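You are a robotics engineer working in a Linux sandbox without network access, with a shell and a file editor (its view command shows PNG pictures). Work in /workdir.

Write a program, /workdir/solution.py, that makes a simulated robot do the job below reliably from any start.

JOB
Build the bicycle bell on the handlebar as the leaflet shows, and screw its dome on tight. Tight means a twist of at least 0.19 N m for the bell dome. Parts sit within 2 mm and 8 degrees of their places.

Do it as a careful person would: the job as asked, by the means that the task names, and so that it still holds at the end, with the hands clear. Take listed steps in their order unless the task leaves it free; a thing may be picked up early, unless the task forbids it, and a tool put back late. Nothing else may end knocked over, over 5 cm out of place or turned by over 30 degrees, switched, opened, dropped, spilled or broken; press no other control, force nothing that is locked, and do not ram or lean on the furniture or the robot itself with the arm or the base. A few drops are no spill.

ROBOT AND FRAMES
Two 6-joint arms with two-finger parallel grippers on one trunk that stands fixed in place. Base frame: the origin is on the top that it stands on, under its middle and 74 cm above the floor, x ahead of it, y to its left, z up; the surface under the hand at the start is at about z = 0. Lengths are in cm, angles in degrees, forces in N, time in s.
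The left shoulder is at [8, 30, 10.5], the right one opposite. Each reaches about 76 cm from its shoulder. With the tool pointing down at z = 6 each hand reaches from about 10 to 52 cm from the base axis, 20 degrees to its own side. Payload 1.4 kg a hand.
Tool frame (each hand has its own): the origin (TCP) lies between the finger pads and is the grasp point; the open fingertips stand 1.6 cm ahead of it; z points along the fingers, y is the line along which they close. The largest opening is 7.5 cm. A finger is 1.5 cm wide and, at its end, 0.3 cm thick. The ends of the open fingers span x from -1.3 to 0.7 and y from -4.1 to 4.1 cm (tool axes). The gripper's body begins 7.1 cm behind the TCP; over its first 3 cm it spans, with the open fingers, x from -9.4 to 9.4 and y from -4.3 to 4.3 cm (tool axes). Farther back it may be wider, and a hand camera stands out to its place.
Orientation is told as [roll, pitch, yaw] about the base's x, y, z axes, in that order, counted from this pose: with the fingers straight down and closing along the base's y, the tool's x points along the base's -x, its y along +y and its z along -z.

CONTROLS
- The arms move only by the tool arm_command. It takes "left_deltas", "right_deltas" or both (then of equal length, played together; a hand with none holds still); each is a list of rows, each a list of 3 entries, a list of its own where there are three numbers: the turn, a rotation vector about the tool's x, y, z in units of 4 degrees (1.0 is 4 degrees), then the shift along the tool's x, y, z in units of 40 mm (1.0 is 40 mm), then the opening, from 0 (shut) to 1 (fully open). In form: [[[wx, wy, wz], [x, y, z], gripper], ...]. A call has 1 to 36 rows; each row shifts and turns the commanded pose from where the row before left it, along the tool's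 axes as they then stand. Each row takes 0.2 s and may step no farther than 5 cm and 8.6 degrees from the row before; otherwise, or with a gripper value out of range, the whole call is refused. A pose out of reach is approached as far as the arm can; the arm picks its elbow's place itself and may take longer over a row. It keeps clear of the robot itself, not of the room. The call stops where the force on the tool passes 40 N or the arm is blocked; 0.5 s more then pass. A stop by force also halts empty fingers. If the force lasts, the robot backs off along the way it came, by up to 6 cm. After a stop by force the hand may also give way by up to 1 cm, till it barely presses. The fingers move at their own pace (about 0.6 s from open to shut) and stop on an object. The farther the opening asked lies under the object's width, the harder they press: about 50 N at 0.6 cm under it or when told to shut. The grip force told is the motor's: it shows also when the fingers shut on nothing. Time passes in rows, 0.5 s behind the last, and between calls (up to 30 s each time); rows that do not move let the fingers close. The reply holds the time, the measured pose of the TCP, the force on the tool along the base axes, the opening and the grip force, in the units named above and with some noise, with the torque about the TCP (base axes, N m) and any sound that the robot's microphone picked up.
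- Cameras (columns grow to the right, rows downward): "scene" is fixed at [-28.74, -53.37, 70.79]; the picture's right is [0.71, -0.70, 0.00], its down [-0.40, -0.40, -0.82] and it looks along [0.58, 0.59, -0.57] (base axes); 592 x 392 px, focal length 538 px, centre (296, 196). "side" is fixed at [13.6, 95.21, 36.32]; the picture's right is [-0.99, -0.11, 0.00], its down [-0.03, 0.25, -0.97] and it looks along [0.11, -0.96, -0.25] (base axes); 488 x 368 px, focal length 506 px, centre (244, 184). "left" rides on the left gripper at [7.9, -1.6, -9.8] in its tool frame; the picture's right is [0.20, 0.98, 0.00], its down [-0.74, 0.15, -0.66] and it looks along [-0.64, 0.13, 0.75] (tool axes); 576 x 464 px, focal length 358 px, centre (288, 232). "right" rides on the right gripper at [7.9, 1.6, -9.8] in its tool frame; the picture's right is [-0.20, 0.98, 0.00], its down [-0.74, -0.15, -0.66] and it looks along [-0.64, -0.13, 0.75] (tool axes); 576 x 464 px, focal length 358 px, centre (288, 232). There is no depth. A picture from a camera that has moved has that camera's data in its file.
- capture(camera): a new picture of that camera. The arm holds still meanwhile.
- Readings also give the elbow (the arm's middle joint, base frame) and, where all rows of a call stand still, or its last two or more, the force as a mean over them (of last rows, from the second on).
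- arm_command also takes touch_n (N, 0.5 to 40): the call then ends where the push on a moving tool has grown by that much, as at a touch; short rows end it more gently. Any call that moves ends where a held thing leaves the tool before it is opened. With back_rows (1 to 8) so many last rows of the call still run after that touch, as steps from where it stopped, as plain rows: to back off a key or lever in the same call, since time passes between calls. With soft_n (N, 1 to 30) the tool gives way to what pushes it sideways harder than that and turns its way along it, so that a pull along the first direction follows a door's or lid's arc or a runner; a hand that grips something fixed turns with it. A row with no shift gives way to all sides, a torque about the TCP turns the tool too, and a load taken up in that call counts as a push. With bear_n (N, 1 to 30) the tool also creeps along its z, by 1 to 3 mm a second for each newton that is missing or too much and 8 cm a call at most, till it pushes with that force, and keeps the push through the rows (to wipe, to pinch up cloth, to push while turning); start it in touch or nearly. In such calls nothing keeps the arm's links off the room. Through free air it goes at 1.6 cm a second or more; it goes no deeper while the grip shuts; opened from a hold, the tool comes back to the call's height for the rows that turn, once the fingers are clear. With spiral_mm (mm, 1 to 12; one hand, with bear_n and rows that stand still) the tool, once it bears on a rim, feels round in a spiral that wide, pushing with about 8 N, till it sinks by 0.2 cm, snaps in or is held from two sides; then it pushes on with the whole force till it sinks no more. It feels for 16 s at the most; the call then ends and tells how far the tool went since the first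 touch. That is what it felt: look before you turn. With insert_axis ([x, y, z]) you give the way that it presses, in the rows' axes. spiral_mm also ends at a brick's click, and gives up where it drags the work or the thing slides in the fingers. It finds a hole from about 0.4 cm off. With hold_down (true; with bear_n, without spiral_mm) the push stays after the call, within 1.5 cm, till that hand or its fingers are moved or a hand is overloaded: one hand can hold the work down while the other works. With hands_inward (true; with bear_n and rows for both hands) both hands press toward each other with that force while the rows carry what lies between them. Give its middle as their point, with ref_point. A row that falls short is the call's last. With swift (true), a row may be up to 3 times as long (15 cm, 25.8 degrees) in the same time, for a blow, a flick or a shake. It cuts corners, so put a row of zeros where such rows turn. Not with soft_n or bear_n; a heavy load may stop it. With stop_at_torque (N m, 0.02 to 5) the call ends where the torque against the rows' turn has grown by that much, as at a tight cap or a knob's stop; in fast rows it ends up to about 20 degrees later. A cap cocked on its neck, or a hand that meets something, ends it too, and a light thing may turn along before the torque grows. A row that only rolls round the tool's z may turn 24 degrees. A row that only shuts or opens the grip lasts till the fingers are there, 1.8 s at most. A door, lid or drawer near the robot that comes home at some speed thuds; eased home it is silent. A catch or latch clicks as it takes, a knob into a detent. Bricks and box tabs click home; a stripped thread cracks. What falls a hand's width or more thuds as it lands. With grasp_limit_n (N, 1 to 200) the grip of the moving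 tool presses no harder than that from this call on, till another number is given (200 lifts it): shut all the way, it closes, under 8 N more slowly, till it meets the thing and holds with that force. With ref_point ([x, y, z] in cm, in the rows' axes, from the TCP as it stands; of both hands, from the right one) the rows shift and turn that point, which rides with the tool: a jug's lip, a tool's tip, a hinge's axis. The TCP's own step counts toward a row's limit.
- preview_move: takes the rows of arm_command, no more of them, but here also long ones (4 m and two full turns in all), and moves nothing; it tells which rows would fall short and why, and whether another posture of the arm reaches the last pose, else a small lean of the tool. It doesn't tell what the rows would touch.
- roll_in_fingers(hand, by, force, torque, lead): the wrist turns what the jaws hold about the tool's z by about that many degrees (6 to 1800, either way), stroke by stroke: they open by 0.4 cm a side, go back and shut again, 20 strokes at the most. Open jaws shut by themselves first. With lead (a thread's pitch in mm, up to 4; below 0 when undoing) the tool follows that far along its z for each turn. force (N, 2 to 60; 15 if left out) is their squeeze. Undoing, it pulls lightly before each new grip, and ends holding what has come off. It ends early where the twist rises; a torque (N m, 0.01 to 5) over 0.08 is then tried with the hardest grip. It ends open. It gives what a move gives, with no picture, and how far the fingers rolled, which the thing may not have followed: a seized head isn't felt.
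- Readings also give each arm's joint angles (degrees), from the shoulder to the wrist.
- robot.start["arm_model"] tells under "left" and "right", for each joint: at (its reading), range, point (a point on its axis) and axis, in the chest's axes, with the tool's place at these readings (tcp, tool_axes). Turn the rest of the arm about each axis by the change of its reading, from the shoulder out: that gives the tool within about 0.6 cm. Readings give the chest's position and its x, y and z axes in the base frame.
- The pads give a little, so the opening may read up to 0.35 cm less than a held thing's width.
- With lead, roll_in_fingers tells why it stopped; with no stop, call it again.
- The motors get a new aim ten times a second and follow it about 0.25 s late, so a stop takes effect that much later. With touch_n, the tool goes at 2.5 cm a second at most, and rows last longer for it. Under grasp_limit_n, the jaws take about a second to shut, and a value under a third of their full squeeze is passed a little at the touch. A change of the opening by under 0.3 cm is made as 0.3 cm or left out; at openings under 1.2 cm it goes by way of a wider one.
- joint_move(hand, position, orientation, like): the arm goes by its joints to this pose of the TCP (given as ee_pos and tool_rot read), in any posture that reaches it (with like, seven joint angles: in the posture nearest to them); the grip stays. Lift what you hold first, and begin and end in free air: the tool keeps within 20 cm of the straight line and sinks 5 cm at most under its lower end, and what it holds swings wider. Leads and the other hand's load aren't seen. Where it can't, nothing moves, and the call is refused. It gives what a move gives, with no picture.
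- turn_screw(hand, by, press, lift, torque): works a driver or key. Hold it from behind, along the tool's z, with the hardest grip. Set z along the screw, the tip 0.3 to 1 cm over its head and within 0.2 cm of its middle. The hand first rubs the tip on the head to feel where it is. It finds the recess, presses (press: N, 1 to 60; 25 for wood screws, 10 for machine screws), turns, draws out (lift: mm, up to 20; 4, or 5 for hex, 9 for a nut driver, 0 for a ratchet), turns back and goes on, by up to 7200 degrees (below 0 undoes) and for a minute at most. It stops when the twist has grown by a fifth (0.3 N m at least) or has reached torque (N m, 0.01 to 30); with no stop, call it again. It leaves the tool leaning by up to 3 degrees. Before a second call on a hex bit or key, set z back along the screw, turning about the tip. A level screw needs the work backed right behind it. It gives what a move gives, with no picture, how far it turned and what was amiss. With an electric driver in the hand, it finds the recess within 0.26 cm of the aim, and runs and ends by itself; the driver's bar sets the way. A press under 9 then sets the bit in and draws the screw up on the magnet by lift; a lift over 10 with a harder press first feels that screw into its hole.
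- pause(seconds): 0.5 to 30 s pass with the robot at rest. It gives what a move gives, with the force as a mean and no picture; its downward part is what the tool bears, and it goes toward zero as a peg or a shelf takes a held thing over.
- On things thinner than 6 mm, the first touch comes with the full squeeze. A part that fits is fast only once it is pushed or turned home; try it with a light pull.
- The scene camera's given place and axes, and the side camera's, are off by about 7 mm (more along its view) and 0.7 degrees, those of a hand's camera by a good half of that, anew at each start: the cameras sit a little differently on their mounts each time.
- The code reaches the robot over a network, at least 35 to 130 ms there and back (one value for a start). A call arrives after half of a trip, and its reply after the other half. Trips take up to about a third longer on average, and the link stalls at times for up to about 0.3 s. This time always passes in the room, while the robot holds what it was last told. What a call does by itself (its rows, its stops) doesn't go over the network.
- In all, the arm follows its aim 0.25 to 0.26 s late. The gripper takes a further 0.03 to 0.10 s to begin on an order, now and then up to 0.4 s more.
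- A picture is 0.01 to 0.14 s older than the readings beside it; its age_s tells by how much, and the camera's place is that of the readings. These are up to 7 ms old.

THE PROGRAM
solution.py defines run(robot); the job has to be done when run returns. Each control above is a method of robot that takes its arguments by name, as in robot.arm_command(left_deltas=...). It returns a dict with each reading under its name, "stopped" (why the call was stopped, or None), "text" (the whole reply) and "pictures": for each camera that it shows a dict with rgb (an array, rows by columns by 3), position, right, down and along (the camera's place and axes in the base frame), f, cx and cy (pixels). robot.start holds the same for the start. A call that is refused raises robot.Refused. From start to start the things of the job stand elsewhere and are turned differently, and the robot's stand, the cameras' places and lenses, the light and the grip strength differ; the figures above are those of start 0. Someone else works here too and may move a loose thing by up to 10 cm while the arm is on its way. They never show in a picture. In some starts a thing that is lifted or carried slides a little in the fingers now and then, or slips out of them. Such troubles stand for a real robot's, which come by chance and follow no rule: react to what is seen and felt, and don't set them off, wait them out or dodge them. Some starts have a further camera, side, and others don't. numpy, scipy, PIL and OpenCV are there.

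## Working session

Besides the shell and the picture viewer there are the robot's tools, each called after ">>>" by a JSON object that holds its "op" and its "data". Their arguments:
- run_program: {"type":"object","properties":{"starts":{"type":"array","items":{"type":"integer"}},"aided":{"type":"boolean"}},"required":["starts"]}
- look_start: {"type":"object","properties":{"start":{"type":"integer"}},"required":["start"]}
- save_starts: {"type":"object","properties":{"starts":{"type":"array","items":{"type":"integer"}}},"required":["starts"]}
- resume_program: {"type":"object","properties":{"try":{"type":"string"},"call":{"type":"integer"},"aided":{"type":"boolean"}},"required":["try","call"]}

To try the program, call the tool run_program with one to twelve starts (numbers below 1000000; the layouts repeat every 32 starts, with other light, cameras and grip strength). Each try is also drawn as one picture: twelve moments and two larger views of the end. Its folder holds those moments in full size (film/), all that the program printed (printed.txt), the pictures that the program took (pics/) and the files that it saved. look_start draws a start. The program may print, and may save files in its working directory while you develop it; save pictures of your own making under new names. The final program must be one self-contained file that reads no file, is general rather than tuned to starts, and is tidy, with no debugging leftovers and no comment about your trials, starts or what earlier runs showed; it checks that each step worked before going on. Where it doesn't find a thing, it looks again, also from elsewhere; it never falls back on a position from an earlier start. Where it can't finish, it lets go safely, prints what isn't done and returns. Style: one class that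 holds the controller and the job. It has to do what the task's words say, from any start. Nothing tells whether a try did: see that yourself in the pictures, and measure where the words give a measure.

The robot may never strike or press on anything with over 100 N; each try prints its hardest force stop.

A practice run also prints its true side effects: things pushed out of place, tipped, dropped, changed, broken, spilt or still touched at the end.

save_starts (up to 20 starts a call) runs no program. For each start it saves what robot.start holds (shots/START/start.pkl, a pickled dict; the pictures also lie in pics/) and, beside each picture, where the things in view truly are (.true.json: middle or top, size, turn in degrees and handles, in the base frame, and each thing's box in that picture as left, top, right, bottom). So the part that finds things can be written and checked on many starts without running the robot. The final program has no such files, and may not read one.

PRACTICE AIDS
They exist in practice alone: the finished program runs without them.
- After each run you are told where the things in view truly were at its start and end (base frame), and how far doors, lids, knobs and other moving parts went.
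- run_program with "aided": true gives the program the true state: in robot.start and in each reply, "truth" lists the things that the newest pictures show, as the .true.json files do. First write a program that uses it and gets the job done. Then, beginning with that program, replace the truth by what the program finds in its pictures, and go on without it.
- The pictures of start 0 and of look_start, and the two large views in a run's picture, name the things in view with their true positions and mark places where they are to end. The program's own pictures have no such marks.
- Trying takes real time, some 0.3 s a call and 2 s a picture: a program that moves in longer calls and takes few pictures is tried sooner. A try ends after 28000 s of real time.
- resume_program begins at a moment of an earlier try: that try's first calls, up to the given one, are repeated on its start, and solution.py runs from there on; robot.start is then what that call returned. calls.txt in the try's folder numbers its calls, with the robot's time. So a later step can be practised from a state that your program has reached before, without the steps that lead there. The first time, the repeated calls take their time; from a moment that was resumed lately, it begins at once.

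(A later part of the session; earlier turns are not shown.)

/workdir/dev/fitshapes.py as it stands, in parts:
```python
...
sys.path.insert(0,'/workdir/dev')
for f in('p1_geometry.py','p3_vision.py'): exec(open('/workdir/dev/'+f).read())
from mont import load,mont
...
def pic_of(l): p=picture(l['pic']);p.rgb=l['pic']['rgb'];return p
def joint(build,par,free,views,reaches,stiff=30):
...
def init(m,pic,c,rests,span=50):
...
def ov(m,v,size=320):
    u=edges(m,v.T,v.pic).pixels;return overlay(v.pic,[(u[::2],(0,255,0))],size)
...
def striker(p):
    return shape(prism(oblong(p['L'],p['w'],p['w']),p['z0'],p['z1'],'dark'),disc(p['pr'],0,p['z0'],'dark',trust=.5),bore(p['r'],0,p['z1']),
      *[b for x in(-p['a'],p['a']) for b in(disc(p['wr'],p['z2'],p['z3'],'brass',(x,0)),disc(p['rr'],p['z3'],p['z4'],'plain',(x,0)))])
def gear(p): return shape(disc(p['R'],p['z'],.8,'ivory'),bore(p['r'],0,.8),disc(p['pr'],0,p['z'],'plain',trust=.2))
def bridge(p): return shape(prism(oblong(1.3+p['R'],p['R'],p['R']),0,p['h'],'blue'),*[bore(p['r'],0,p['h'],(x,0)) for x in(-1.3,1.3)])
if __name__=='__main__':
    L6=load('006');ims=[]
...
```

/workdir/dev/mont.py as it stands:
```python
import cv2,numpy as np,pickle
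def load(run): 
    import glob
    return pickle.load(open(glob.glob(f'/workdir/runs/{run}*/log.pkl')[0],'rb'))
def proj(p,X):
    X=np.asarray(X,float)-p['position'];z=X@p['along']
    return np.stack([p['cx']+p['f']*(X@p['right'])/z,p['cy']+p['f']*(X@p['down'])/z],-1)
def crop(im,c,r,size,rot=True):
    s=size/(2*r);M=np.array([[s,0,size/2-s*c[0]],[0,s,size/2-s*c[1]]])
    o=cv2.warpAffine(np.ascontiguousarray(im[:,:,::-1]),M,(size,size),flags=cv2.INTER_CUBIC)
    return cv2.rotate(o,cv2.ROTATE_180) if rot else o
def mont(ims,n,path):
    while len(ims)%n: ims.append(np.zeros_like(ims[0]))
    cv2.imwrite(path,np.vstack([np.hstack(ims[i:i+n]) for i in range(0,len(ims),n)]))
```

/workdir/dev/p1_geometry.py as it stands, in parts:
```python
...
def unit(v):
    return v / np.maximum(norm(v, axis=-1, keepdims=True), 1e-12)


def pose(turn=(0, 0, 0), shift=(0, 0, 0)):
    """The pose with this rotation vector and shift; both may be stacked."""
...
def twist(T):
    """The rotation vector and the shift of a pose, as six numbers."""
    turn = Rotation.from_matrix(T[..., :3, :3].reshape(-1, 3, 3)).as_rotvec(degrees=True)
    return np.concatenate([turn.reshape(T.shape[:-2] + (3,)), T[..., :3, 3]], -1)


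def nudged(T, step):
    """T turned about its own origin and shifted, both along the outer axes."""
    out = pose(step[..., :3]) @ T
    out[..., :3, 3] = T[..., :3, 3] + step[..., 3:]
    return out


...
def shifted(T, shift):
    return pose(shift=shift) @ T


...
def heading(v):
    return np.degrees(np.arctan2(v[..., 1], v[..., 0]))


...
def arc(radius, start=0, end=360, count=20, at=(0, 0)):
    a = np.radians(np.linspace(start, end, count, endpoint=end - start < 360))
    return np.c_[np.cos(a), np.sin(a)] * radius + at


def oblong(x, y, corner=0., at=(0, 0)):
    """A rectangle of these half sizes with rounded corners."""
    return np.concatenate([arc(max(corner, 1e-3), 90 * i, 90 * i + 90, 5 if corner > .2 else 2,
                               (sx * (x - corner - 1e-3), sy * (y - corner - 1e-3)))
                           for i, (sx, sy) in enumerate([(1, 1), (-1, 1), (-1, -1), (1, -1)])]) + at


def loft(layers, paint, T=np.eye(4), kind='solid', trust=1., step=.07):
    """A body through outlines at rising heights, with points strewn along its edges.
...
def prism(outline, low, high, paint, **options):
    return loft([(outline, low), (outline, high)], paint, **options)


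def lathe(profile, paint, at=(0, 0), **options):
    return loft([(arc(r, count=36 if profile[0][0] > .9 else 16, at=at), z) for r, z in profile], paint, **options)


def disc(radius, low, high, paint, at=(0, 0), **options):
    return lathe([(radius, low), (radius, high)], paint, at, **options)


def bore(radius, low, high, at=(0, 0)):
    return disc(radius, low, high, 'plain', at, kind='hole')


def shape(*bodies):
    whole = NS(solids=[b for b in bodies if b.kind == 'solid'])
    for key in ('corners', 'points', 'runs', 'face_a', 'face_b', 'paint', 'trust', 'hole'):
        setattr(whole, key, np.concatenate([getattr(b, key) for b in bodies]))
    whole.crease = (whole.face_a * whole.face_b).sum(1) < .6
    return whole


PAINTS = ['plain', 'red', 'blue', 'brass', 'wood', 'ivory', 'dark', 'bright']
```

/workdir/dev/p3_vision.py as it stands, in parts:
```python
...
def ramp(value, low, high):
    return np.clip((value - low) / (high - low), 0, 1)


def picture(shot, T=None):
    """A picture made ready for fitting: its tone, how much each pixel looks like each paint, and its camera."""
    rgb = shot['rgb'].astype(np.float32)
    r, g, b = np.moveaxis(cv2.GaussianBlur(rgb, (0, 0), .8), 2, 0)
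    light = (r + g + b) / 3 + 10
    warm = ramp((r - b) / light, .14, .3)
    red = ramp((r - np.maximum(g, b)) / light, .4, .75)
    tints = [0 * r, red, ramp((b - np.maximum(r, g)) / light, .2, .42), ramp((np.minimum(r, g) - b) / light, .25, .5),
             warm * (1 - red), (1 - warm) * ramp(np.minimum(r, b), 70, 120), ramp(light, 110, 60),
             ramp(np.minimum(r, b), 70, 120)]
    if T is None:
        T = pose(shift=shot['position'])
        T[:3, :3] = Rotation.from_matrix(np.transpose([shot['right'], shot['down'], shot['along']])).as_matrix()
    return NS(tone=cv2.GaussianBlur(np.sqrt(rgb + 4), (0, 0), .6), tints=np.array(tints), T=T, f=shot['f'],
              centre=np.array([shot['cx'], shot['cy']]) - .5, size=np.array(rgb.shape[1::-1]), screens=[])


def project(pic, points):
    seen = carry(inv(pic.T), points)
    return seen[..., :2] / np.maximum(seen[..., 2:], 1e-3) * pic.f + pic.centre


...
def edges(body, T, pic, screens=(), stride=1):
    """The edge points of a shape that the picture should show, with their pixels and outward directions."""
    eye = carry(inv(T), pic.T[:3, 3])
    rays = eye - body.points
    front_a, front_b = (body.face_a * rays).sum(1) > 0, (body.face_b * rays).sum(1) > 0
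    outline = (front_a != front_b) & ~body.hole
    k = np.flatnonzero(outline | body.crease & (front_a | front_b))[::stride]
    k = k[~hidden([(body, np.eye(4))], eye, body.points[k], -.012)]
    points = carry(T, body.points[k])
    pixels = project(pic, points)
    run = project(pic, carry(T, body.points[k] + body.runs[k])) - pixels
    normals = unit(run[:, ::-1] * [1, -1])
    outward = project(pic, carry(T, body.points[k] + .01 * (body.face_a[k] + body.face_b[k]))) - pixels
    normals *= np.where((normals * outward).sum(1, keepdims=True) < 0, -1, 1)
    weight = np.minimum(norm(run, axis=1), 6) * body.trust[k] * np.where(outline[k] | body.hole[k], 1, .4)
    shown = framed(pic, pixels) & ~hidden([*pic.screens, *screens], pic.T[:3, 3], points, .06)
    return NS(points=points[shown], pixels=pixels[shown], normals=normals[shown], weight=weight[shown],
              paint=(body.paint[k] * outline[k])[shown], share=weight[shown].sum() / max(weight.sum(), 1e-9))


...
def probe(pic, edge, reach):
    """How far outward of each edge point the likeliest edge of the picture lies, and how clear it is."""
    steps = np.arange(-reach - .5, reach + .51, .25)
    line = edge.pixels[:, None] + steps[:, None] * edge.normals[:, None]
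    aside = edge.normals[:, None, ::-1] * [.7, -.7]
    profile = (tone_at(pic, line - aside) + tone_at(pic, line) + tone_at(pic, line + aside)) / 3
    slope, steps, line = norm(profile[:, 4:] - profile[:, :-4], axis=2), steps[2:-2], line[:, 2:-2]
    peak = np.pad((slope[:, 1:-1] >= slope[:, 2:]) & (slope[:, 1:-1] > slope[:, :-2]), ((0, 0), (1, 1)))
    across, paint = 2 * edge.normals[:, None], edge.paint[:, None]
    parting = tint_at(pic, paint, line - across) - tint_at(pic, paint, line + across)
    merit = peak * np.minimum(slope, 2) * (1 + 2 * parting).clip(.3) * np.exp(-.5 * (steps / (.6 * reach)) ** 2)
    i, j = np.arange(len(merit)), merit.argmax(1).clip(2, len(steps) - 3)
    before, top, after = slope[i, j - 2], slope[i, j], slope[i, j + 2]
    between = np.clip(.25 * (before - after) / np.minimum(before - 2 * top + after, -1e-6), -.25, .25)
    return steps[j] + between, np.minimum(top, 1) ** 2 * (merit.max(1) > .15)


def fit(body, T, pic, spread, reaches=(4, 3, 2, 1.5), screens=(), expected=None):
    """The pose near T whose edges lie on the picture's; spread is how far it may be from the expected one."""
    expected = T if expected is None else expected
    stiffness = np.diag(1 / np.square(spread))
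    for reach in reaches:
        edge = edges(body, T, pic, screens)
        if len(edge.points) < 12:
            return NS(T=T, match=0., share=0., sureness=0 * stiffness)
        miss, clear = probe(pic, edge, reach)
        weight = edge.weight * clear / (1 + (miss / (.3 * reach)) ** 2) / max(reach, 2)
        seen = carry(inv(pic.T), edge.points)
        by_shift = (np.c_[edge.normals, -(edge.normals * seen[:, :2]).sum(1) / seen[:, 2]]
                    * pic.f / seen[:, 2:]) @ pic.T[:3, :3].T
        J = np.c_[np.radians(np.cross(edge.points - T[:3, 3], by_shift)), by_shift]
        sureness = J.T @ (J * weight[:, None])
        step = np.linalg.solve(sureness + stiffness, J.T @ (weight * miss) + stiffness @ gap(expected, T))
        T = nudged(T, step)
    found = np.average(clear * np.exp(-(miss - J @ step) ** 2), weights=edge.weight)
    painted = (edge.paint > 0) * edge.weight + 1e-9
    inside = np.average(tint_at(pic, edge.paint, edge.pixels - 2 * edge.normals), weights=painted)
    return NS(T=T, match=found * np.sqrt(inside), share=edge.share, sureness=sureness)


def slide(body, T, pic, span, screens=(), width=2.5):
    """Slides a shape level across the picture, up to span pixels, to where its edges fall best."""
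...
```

View /workdir/v/a.png

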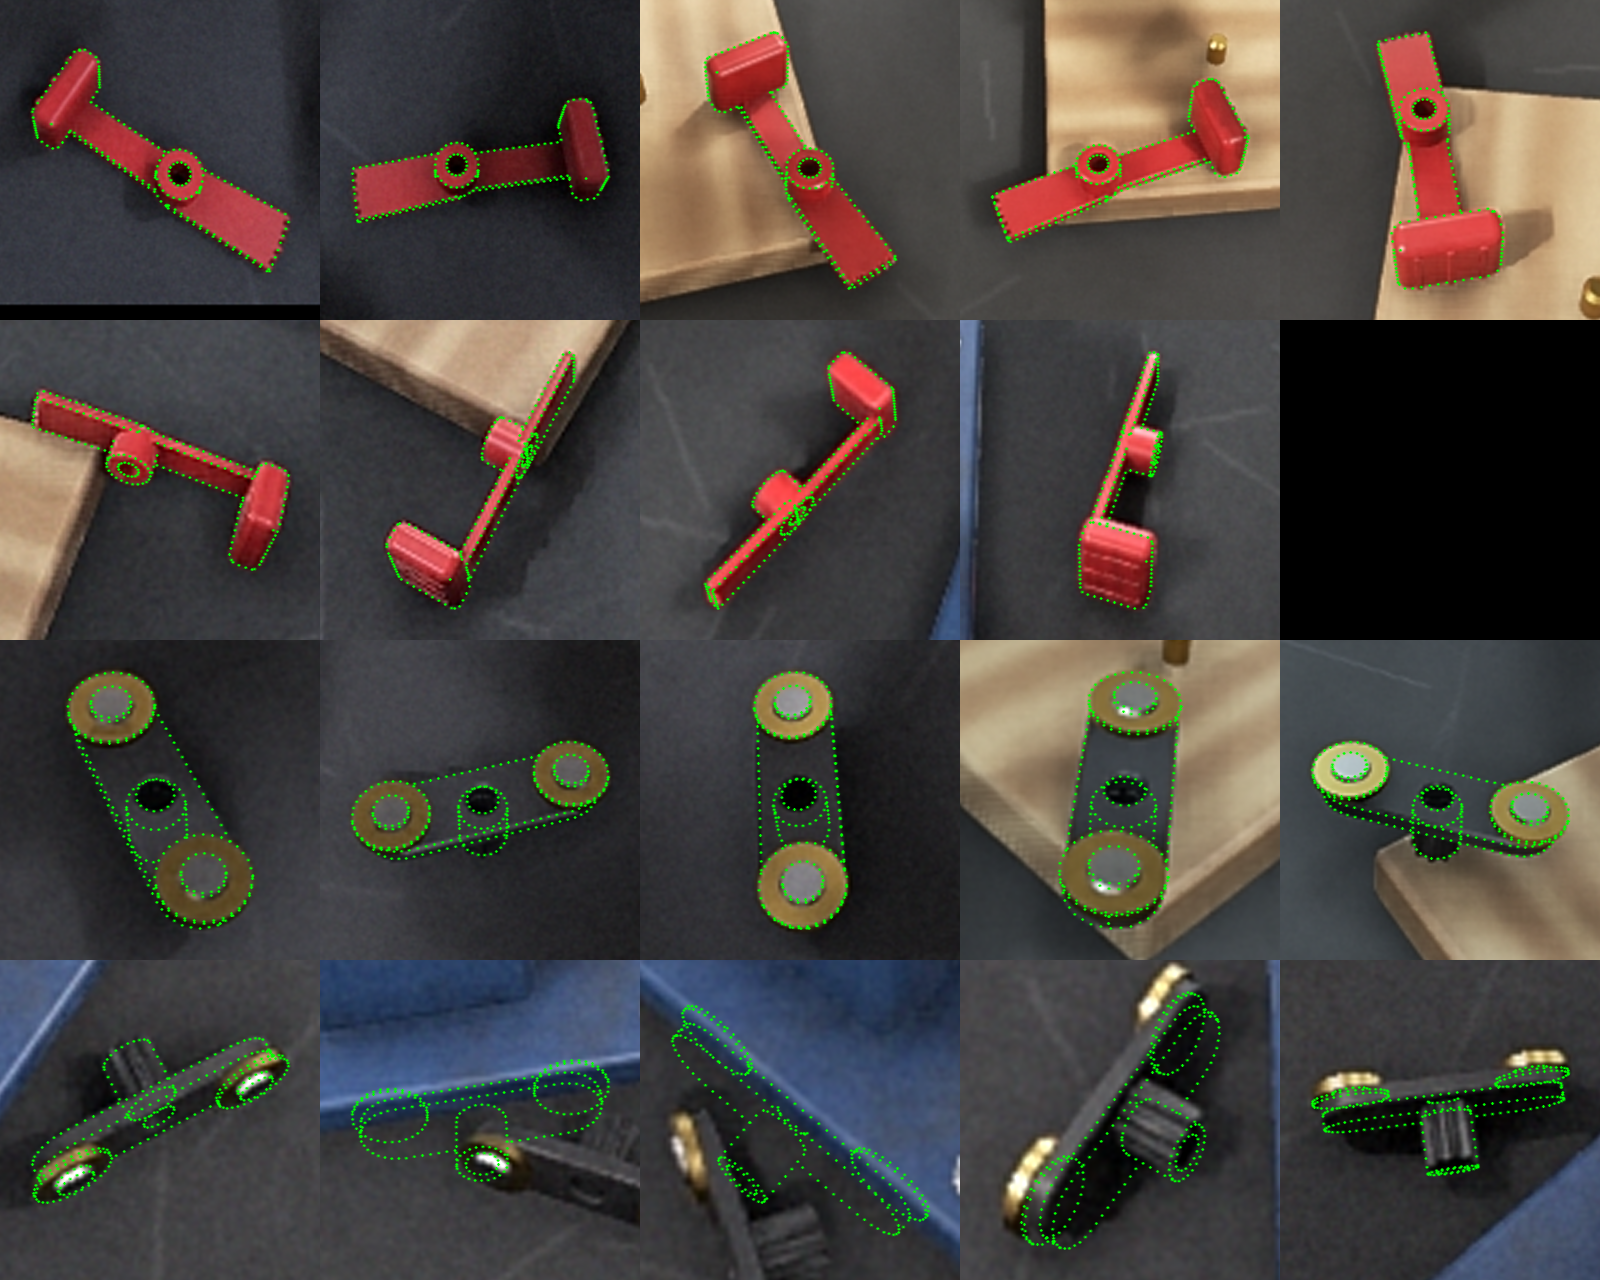

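```bash
cd /workdir/dev; python - <<'E'
import re
s=open('p1_geometry.py').read()
s=s.replace("(sx * (x - corner - 1e-3), sy * (y - corner - 1e-3)))","(sx * (x - corner + 1e-3), sy * (y - corner + 1e-3)))")
s=s.replace("'ivory', 'dark', 'bright']","'ivory', 'bright']")
open('p1_geometry.py','w').write(s)
s=open('p3_vision.py').read()
s=s.replace(""" ramp(light, 110, 60),
             ramp(""",""" ramp(""")
open('p3_vision.py','w').write(s)
s=open('fitshapes.py').read()
s=s.replace("'dark'","'plain'").replace("'brass',(x,0))","'brass',(x,0),trust=2.)")
s=s[:s.index("if __name__")]
open('fitshapes.py','w').write(s)
E
cat > f2.py <<'E'
from fitshapes import *
L6=load('006');ims=[];side=[pose([90,0,0]),pose([-90,0,0])]
par=dict(L=2.0,w=.55,z0=.86,z1=1.1,pr=.42,r=.26,a=1.55,wr=.62,z2=1.15,z3=1.3,z4=1.4,rr=.3);m=striker(par);V=[]
for run,r in(('008_start15',[pose()]),('008_start29',[pose()]),('008_start20',side)):
    V+=[init(m,pic_of(l),l['c'],r,25) for l in load(run) if l['tag']=='striker']
c=np.array([23.6,.9,.7]);W=[]
for l in load('005'):
    p=pic_of(l);u=project(p,c)
    if 40<u[0]<540 and 30<u[1]<300 and norm(c-p.T[:3,3])<27 and len(W)<4: W.append(init(m,p,c,[pose([180,0,0])],20))
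V+=W
m=joint(striker,par,[k for k in par if k!='a'],V,[3,3,2,2,2,1.5,1.5,1.5]);ims+=[ov(m,v) for v in V[:10:3]+V[10:15]+V[15:16]]
print(np.array([twist(v.T) for v in V]))
par=dict(R=.93,z=.45,r=.21,pr=.33);m=gear(par)
def init1(m,pic,c,R,span):
    s,T=slide(m,shifted(R,c),pic,span,width=3);f=fit(m,T,pic,[3,3,15,2,2,2],(6,6,4,4,3,3,2,1.5));print(round(s,2),round(f.match,2));return NS(pic=pic,T=f.T)
V=[init1(m,pic_of(l),np.array([24.2,14.8,1.6]),pose(),70) for l in L6[:7]]
m=joint(gear,par,['z','r'],V,[3,3,2,2,2,1.5,1.5,1.5]);ims+=[ov(m,v) for v in V[:5]];print(np.array([twist(v.T) for v in V]))
par=dict(R=.46,h=.42,r=.22);m=bridge(par)
V=[init1(m,pic_of(l),np.array([18.1,7.6,2.0]),pose([0,0,-93]),70) for l in L6[7:14]]
m=joint(bridge,par,list(par),V,[3,3,2,2,2,1.5,1.5,1.5]);ims+=[ov(m,v) for v in V[:5]];print(np.array([twist(v.T) for v in V]))
mont(ims,5,'/workdir/v/a.png')
E
time python f2.py
```

```text
init 0.99 0.56 [ -1.59   3.65 -46.23  19.33 -19.54  -0.11]
init 1.13 0.55 [  4.36   0.65 -45.44  19.36 -19.07  -0.03]
init 1.12 0.63 [ -1.65   2.17 -45.06  18.77 -18.84  -0.13]
init 1.19 0.56 [  2.15   3.18 133.81  18.2  -19.03  -0.1 ]
init 1.27 0.61 [ -2.05  -1.89 -45.45  18.33 -19.94   0.12]
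init 1.08 0.55 [ -2.35   3.21 -74.21  25.89  18.99   1.39]
init 1.15 0.58 [  2.79   1.15 -72.3   25.85  19.57   1.63]
init 1.18 0.65 [  0.49  -3.35 107.86  25.73  19.35   1.13]
init 1.15 0.55 [ -4.32  -3.52 105.85  25.75  19.09   1.2 ]
init 1.13 0.54 [ -3.1    3.04 105.44  25.58  18.76   1.62]
init 0.98 0.4 [-78.83 -47.08  49.24  26.18  -0.72   0.03]
init 0.98 0.34 [-80.1  -45.5   49.98  26.47  -0.8    0.25]
init 0.87 0.39 [-88.99 -44.84  52.87  26.58  -1.2    1.05]
init 0.89 0.14 [  52.26 -103.9   -93.58   26.79   -0.25   -0.78]
init 0.84 0.21 [ 42.37 -72.05 -98.82  26.69  -0.4    0.15]
init 0.95 0.18 [-147.22  -92.55   -0.03   23.58    1.92    1.56]
init 0.97 0.2 [-147.49  -99.31    2.22   23.62    1.88    1.85]
init 0.95 0.15 [-98.34 150.64   4.99  23.87   1.98   2.01]
init 0.95 0.14 [  99.47 -148.21   -3.73   23.23    2.11    1.63]
rms [0.29 0.32 0.24 0.28 0.27 0.35 0.35 0.27 0.37 0.34 0.3  0.29 0.36 0.4  0.39 0.37 0.37 0.39 0.38]
{'L': 2.025, 'w': 0.591, 'z0': 0.996, 'z1': 1.199, 'pr': 0.399, 'r': 0.259, 'wr': 0.639, 'z2': 1.316, 'z3': 1.382, 'z4': 1.474, 'rr': 0.292}
[[  -1.65    1.89  -45.85   19.41  -19.71   -0.47]
 [   0.94    0.8   -45.59   19.48  -19.18   -0.3 ]
 [  -2.98    1.34  -45.85   18.81  -18.85   -0.32]
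 [   3.25    1.73  134.67   18.19  -18.9    -0.35]
 [   0.24   -1.43  -45.42   18.27  -19.82   -0.18]
 [  -1.56    1.91  -74.39   25.92   18.99    1.29]
 [   2.52    1.48  -72.45   25.84   19.57    1.53]
 [   0.21    0.23  106.99   25.82   19.27    0.83]
 [  -5.03   -4.35  105.37   25.77   19.1     1.1 ]
 [  -1.2     3.15  105.98   25.56   18.86    1.36]
 [ -76.41  -45.43   50.16   26.27   -0.78   -0.01]
 [ -77.37  -45.08   50.64   26.63   -0.84    0.11]
 [ -86.82  -42.66   54.39   26.66   -1.29    1.12]
 [  53.19 -105.5   -93.36   26.75    0.11   -1.48]
 [  43.27  -74.55  -96.98   26.83   -0.51    0.28]
 [-148.06  -93.73   -1.56   23.53    2.03    1.52]
 [-145.69  -98.      1.38   23.56    2.      1.67]
 [ -96.93  149.62    8.5    23.8     2.29    1.7 ]
 [  99.49 -148.43   -5.53   23.07    2.33    1.36]]
1.27 0.59
1.18 0.63
1.25 0.6
1.51 0.71
1.67 0.62
1.56 0.44
1.63 0.53
rms [0.41 0.37 0.36 0.35 0.29 0.47 0.44]
{'z': 0.521, 'r': 0.206}
[[ 1.38 -1.01  1.47 23.71 13.05  2.38]
 [-0.29 -1.17 -1.38 24.37 13.52  2.37]
 [ 0.01  1.51 -1.31 24.15 13.36  2.15]
 [-0.2  -0.5  -0.44 24.29 13.79  2.61]
 [-0.34 -2.24 -1.35 24.51 13.96  2.03]
 [-3.64  3.48  0.46 24.6  14.14  1.85]
 [ 2.08  1.56 -1.27 24.25 14.64  1.67]]
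1.35 0.85
1.21 0.71
1.35 0.72
1.21 0.7
1.66 0.92
1.54 0.9
1.51 0.85
rms [0.25 0.26 0.29 0.22 0.22 0.17 0.31]
{'R': 0.46, 'h': 0.386, 'r': 0.221}
[[ -2.82  -2.63 -93.87  16.83   5.62   2.51]
 [  5.24  -3.49 -96.86  17.7    5.89   2.82]
 [  3.78   0.27 -93.52  17.59   5.67   2.42]
 [  1.41   0.79 -91.09  17.97   5.86   2.77]
 [ -0.19  -3.9  -93.81  18.26   6.32   2.16]
 [ -0.42  -2.28 -93.65  17.88   6.3    2.7 ]
 [  4.62  -4.53 -93.98  18.03   6.83   2.38]]
real	0m7.016s
user	0m6.669s
sys	0m0.446s
```

View /workdir/v/a.png

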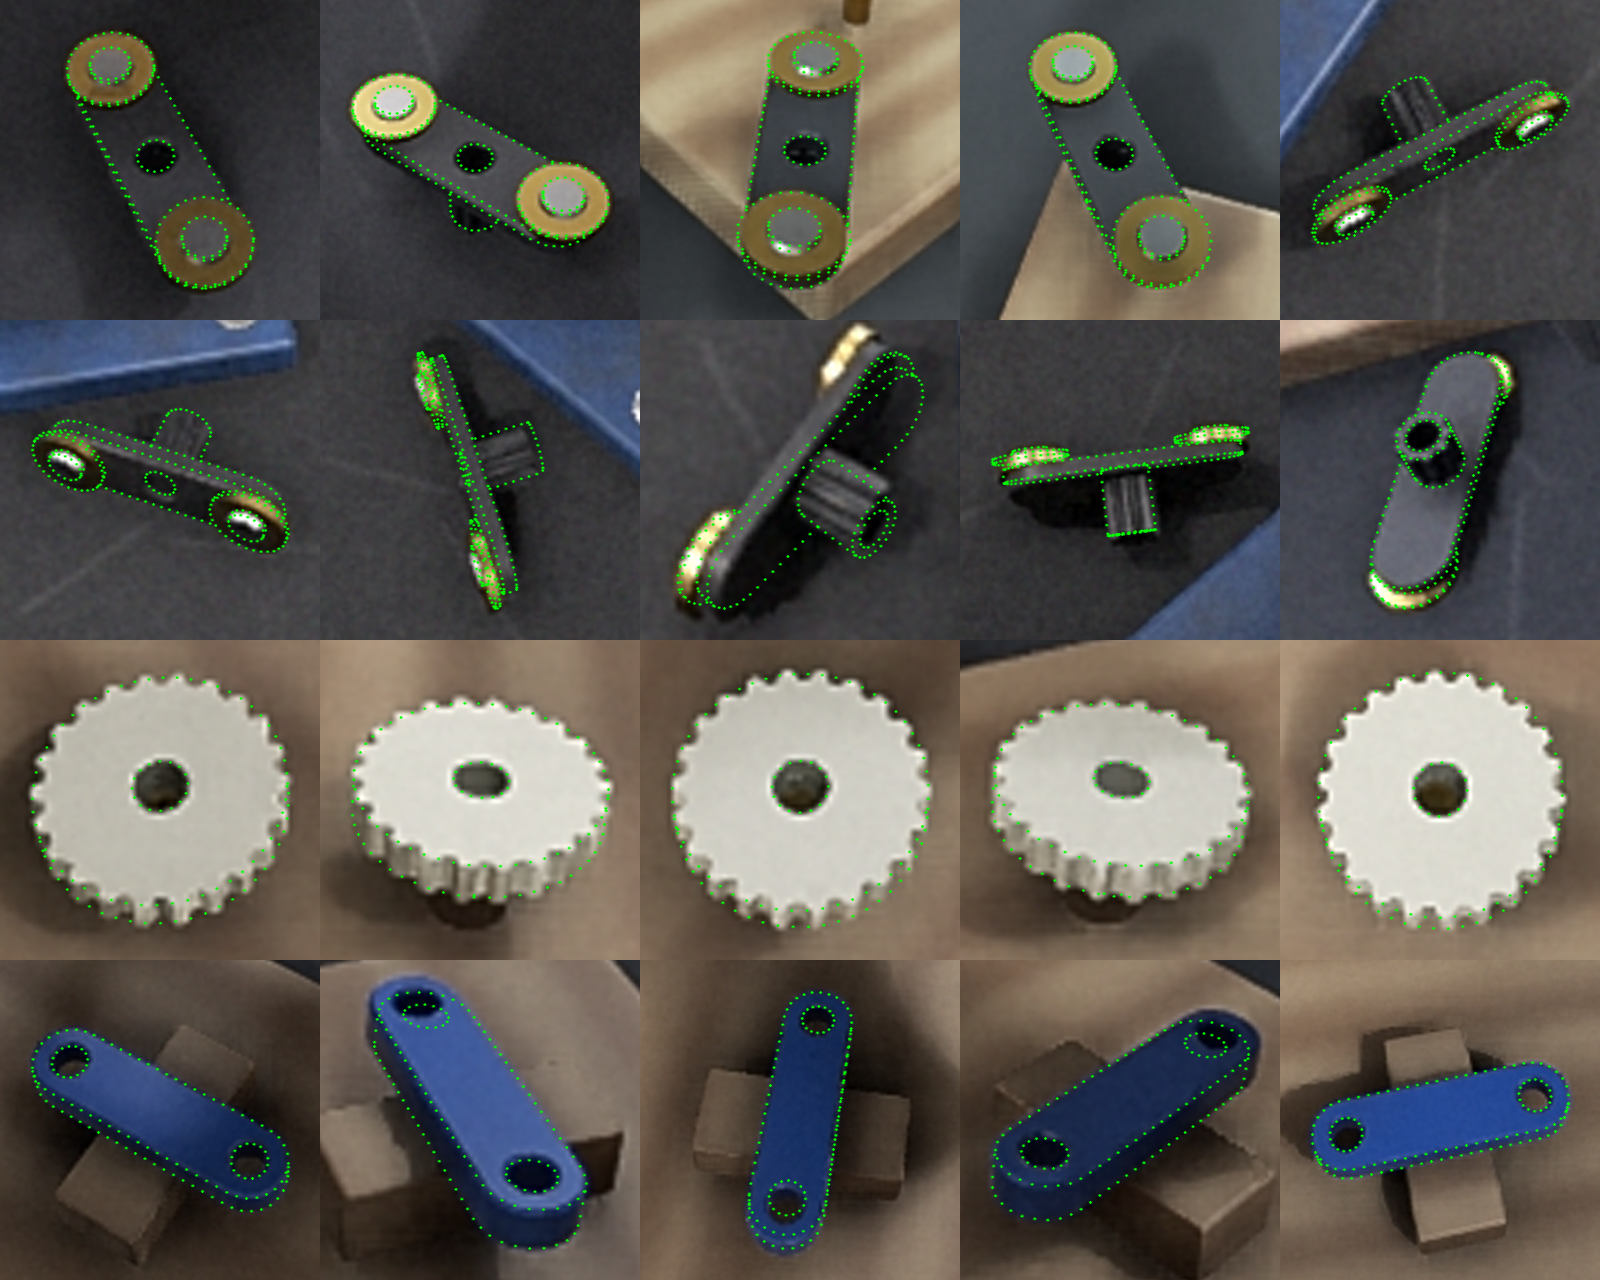

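```bash
cd /workdir/dev; cat > p2_shapes.py <<'E'

TABLE_TO_FLOOR = 7.3  # height of the bell base's floor over the table
LEVER_PIN, GEAR_PIN, PIN_TOP, POST_TOP = np.array([-1.905, -.405]), np.array([0, 1.36]), 1.23, 2.7
PIN_LINE = heading(GEAR_PIN - LEVER_PIN)
LEAFLET_LEAN = 28


def bell_shape():
    """The bell's base on its handlebar and bracket; the origin is the middle of its floor, y points to the bracket."""
    bracket, along_bar = pose(shift=[0, 8.55, 0]), pose([-90, 0, 0], [0, 0, -2.23])
    rim = np.r_[arc(2.81, -134, 166, 40), arc(2.69, 166, -134, 40)]
    return shape(
        disc(2.81, -.1, 0, 'plain', trust=.5), prism(rim, 0, .33, 'plain', kind='trim', step=.15),
        *[lathe([(.18, 0), (.18, PIN_TOP - .07), (.11, PIN_TOP)], 'brass', at, trust=2.)
          for at in (LEVER_PIN, GEAR_PIN)],
        disc(.36, 0, .4, 'plain'), lathe([(.23, .4), (.23, POST_TOP - .08), (.15, POST_TOP)], 'plain', trust=2.),
        prism(oblong(3, 5), -TABLE_TO_FLOOR, -6.47, 'blue', T=bracket, trust=.3, step=.25),
        prism(oblong(1.74, 1.83), -6.47, -.64, 'blue', T=bracket, trust=.3, step=.25),
        *[disc(.42, -6.47, -6.45, 'plain', (x, y), T=bracket, kind='trim', step=.2)
          for x, y in product((-2.33, 2.33), (-4.13, 4.13))],
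        *[disc(.35, -.64, -.62, 'plain', (x, 0), T=bracket, kind='trim', step=.2) for x in (-1.2, 1.2)],
        disc(1.11, -4, 12.47, 'plain', T=along_bar, trust=.5, step=.25),
        disc(1.55, -15.5, -4, 'plain', T=along_bar, trust=.05, step=.5))


def lever_shape():
    """The origin is the bottom of the hub's hole, x points to the thumb pad."""
    bend = pose([0, 0, -4])
    pad = [(oblong(.3 - cut, .855 - cut, .12 - cut, (2.67, 0)), z)
           for cut, z in ((.08, .03), (0, .11), (0, 1.3), (.08, 1.38))]
    return shape(prism(np.array([(-2.175, -.515), (0, -.465), (0, .465), (-2.175, .515)]), 0, .2, 'red'),
                 prism(oblong(1.22, .357, at=(1.22, 0)), 0, .2, 'red', T=bend), loft(pad, 'red', T=bend),
                 disc(.455, 0, .78, 'red'), bore(.213, 0, .78))


def striker_shape():
    weights = [body for x in (-1.52, 1.52) for body in (disc(.625, 1.23, 1.35, 'brass', (x, 0), trust=2.),
                                                        disc(.29, 1.35, 1.44, 'plain', (x, 0)))]
    return shape(prism(oblong(1.985, .58, .58), .96, 1.16, 'plain'), disc(.39, 0, .96, 'plain'),
                 bore(.255, 0, 1.16), *weights)


def board_shape():
    return shape(prism(oblong(7.5, 6.2), 0, 1.2, 'wood', step=.3))


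def leaflet_shape():
    """The origin is the middle of its front foot, x points away from the reader."""
    run = 26.5 * np.tan(np.radians(LEAFLET_LEAN))
    return shape(loft([(oblong(9.65, 21, at=(9.65, 0)), 0), (oblong(.2, 21, at=(run, 0)), 26.5)], 'bright', step=1.))


FINGER = np.array([(-7.1, -9.4, 2.4), (-5.8, -6.9, 2.2), (-4.2, -5.41, 1.77), (-2.9, -4.43, 1.3), (-1.6, -3.39, .81),
                   (-.6, -2.55, .56), (.2, -1.87, .48), (1, -1.09, .37), (1.6, -.44, .29)])  # z, far edge, thickness


def finger_shape(opening):
    """Both fingers in the tool frame."""
    bodies = []
    for side in (1, -1):
        layers = []
        for z, far, thick in FINGER:
            near, pad = .564 + .013 * (1.6 - z), opening / 2 - .012 + .047 * (1.6 - z)
            outline = np.array([(far, pad), (near, pad), (near, pad + thick), (far, pad + min(thick, .45))])
            layers.append(((outline * [1, side])[::side], z))
        for pair in zip(layers, layers[1:]):
            body = loft(pair, 'plain', step=.12)
            body.trust *= (np.abs(unit(body.runs)[:, 2]) > .3) & (pair[0][1] > -4.5) | (body.points[:, 2] > 1.59)
            bodies.append(body)
    return shape(*bodies)


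SHAPES = {
    'bell': bell_shape(), 'board': board_shape(), 'leaflet': leaflet_shape(), 'lever': lever_shape(),
    'gear': shape(disc(.92, .5, .8, 'ivory'), disc(.39, 0, .5, 'plain', trust=.3), bore(.206, 0, .8)),
    'bridge': shape(prism(oblong(1.76, .46, .46), 0, .42, 'blue'), *[bore(.22, 0, .42, (x, 0)) for x in (-1.3, 1.3)]),
    'striker': striker_shape(),
    'dome': shape(lathe([(2.88, 0), (2.88, 1), (2.72, 1.45), (2.3, 1.9), (1.5, 2.28), (.45, 2.45)], 'plain', step=.15),
                  disc(.45, 2.45, 2.6, 'plain', trust=2.)),
}
E
python - <<'E'
s=open('p3_vision.py').read()
s=s.replace("""    merit = peak * np.minimum(slope, 2) * (1 + 2 * parting).clip(.3) * np.exp(-.5 * (steps / (.6 * reach)) ** 2)
    i, j = np.arange(len(merit)), merit.argmax(1).clip(2, len(steps) - 3)""","""    fitting = np.where(paint > 0, .25 + ramp(parting, 0, .5), 1)
    merit = peak * np.minimum(slope, 2) * fitting * np.exp(-.5 * (steps / (.7 * reach)) ** 2)
    i, j = np.arange(len(merit)), merit.argmax(1).clip(2, len(steps) - 3)""")
s=s.replace("return steps[j] + between, np.minimum(top, 1) ** 2 * (merit.max(1) > .15)","return steps[j] + between, np.minimum(top, 1) ** 2 * np.minimum(fitting[i, j], 1) * (merit.max(1) > .05)")
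s=s.replace("(miss / (.3 * reach)) ** 2) / max(reach, 2)","(miss / (.1 * reach ** 2 + .3)) ** 2) / max(reach, 2)")
s=s.replace("    weight = np.minimum(norm(run","    weight = np.minimum(norm(run")
s=s.replace("k = np.flatnonzero(outline | body.crease & (front_a | front_b))[::stride]","k = np.flatnonzero((outline | body.crease & (front_a | front_b)) & (body.trust > 0))[::stride]")
open('p3_vision.py','w').write(s)
s=open('fitshapes.py').read()
s=s.replace("'p1_geometry.py',","'p1_geometry.py','p2_shapes.py',")
open('fitshapes.py','w').write(s)
E
cat > f3.py <<'E'
from fitshapes import *
import time
L6=load('006');ims=[];side=[pose([90,0,0]),pose([-90,0,0])]
rng=np.random.default_rng(0)
def basin(name,pic,T,reaches):
    m=SHAPES[name];out=[];t=time.time()
    for i in range(12):
        ray=unit(T[:3,3]-pic.T[:3,3]);T0=nudged(T,np.r_[rng.normal(0,[4,4,4]),ray*rng.normal(0,.8)+rng.normal(0,.1,3)])
        out.append(fit(m,T0,pic,[8,8,15,2,2,2],reaches))
    b=max(out,key=lambda f:f.match);ok=sum(norm(f.T[:3,3]-b.T[:3,3])<.25 for f in out)
    return b,ok,(time.time()-t)/12
sets=[]
for l in L6[7:14]:
    p=pic_of(l);sets.append(('bridge',p,slide(SHAPES['bridge'],pose([0,0,-93],[18.1,7.6,2]),p,70,width=3)[1]))
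for l in L6[:7]:
    p=pic_of(l);sets.append(('gear',p,slide(SHAPES['gear'],pose([0,0,0],[24.2,14.8,1.6]),p,70,width=3)[1]))
for l in load('008_start20'):
    p=pic_of(l);sets.append(('striker',p,slide(SHAPES['striker'],pose([-78,-46,50],[26.3,-.5,.6]),p,30,width=3)[1]))
for l in load('008_start15')[:5]:
    p=pic_of(l);sets.append(('striker',p,slide(SHAPES['striker'],pose([0,0,-45],[18.8,-18.9,0]),p,40,width=3)[1]))
for l in L6[21:28]:
    p=pic_of(l);sets.append(('dome',p,slide(SHAPES['dome'],pose([0,0,0],[22.8,-19.9,0]),p,30,width=3)[1]))
for name,p,T in sets:
    r=[]
    for reaches in((6,6,4,4,3,3,2,1.5),(9,7,6,5,4,3,2,1.5),(7,5,3,2,1.5)):
        b,ok,t=basin(name,p,T,reaches);r.append((ok,round(float(b.match),2)));T=b.T
    print(name,r,round(t,3),twist(b.T))
    ims.append(ov(SHAPES[name],NS(pic=p,T=b.T)))
mont(ims[1:5]+ims[8:9]+ims[14:19]+ims[24:29],5,'/workdir/v/a.png')
E
time python f3.py
```

```text
bridge [(np.int64(10), 0.85), (np.int64(12), 0.86), (np.int64(10), 0.86)] 0.008 [ -4.56  -2.96 -93.4   16.78   5.58   2.38]
bridge [(np.int64(11), 0.85), (np.int64(12), 0.85), (np.int64(10), 0.86)] 0.008 [  0.6   -5.96 -93.79  17.6    5.62   2.66]
bridge [(np.int64(11), 0.88), (np.int64(12), 0.88), (np.int64(11), 0.88)] 0.007 [ -0.93  -2.32 -93.94  17.59   5.65   2.27]
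bridge [(np.int64(12), 0.78), (np.int64(12), 0.79), (np.int64(11), 0.78)] 0.007 [ -1.93  -4.82 -95.25  18.08   5.58   2.6 ]
bridge [(np.int64(11), 0.92), (np.int64(12), 0.92), (np.int64(12), 0.92)] 0.007 [  0.37  -5.22 -93.92  18.27   6.31   2.1 ]
bridge [(np.int64(10), 0.9), (np.int64(12), 0.91), (np.int64(11), 0.9)] 0.008 [  0.97  -0.79 -91.67  18.     6.33   2.57]
bridge [(np.int64(10), 0.85), (np.int64(12), 0.85), (np.int64(11), 0.85)] 0.007 [  5.14  -3.64 -93.86  18.04   6.84   2.32]
gear [(np.int64(11), 0.61), (np.int64(12), 0.61), (np.int64(12), 0.6)] 0.007 [-1.55 -4.19 14.81 23.7  12.95  2.24]
gear [(np.int64(12), 0.64), (np.int64(12), 0.64), (np.int64(11), 0.64)] 0.007 [-0.61 -1.33  6.37 24.36 13.48  2.35]
gear [(np.int64(12), 0.61), (np.int64(12), 0.62), (np.int64(12), 0.61)] 0.007 [-0.81  3.97 -5.14 24.13 13.34  2.14]
gear [(np.int64(12), 0.77), (np.int64(12), 0.77), (np.int64(11), 0.77)] 0.007 [ -0.06  -0.5  -11.74  24.23  13.83   2.67]
gear [(np.int64(12), 0.63), (np.int64(12), 0.61), (np.int64(12), 0.62)] 0.007 [ 0.31 -4.84  4.79 24.58 13.97  1.95]
gear [(np.int64(7), 0.48), (np.int64(12), 0.46), (np.int64(8), 0.46)] 0.007 [-5.18  4.31  1.24 24.45 14.02  2.03]
gear [(np.int64(12), 0.56), (np.int64(12), 0.6), (np.int64(12), 0.59)] 0.006 [12.56  6.16  6.26 24.18 14.68  1.92]
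striker [(np.int64(4), 0.33), (np.int64(7), 0.33), (np.int64(1), 0.33)] 0.015 [-92.76 -53.07  45.48  26.58  -1.3   -0.99]
striker [(np.int64(9), 0.27), (np.int64(4), 0.27), (np.int64(3), 0.27)] 0.015 [-101.82  -62.72   39.23   26.99   -0.86    0.36]
striker [(np.int64(9), 0.33), (np.int64(4), 0.33), (np.int64(5), 0.33)] 0.015 [-82.83 -49.59  47.93  26.9   -1.02   0.05]
striker [(np.int64(2), 0.19), (np.int64(6), 0.14), (np.int64(7), 0.14)] 0.015 [-68.4  -34.14  63.3   26.81  -1.24   0.96]
striker [(np.int64(10), 0.18), (np.int64(7), 0.17), (np.int64(2), 0.18)] 0.015 [-70.88 -30.72  67.71  27.07  -0.64   1.13]
striker [(np.int64(10), 0.6), (np.int64(12), 0.6), (np.int64(11), 0.6)] 0.013 [ -1.62   1.11 -45.65  19.4  -19.62  -0.28]
striker [(np.int64(9), 0.61), (np.int64(12), 0.59), (np.int64(11), 0.6)] 0.014 [ -0.8    0.91 -45.83  19.39 -19.18  -0.16]
striker [(np.int64(10), 0.66), (np.int64(12), 0.66), (np.int64(11), 0.66)] 0.015 [ -4.64   1.98 -45.83  18.66 -18.95  -0.01]
striker [(np.int64(9), 0.57), (np.int64(12), 0.55), (np.int64(9), 0.57)] 0.014 [ -3.02   3.48 -45.17  18.15 -19.09  -0.1 ]
striker [(np.int64(11), 0.66), (np.int64(12), 0.66), (np.int64(11), 0.66)] 0.014 [  2.83  -1.65 -45.4   18.36 -19.83   0.01]
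dome [(np.int64(7), 0.0), (np.int64(7), 0.0), (np.int64(4), 0.0)] 0.007 [ -3.11  -1.43   9.37  22.64 -20.69  -1.41]
dome [(np.int64(6), 0.0), (np.int64(3), 0.0), (np.int64(7), 0.0)] 0.007 [-16.51  -5.87 -14.13  23.05 -20.31  -0.46]
dome [(np.int64(5), 0.0), (np.int64(1), 0.0), (np.int64(8), 0.0)] 0.008 [  3.36   0.84   5.58  23.14 -19.72  -0.3 ]
dome [(np.int64(1), 0.0), (np.int64(5), 0.0), (np.int64(5), 0.0)] 0.008 [  3.38  -6.43  -9.5   24.29 -18.96  -0.64]
dome [(np.int64(8), 0.0), (np.int64(3), 0.0), (np.int64(4), 0.0)] 0.009 [  4.93   3.15  -3.34  23.08 -18.81  -0.67]
dome [(np.int64(4), 0.0), (np.int64(3), 0.0), (np.int64(7), 0.0)] 0.008 [ 28.18   6.78   6.91  22.75 -18.43  -0.48]
dome [(np.int64(6), 0.0), (np.int64(9), 0.0), (np.int64(3), 0.0)] 0.008 [  6.37   5.06   4.61  22.07 -18.2   -0.87]
real	0m17.057s
user	0m16.866s
sys	0m0.362s
```

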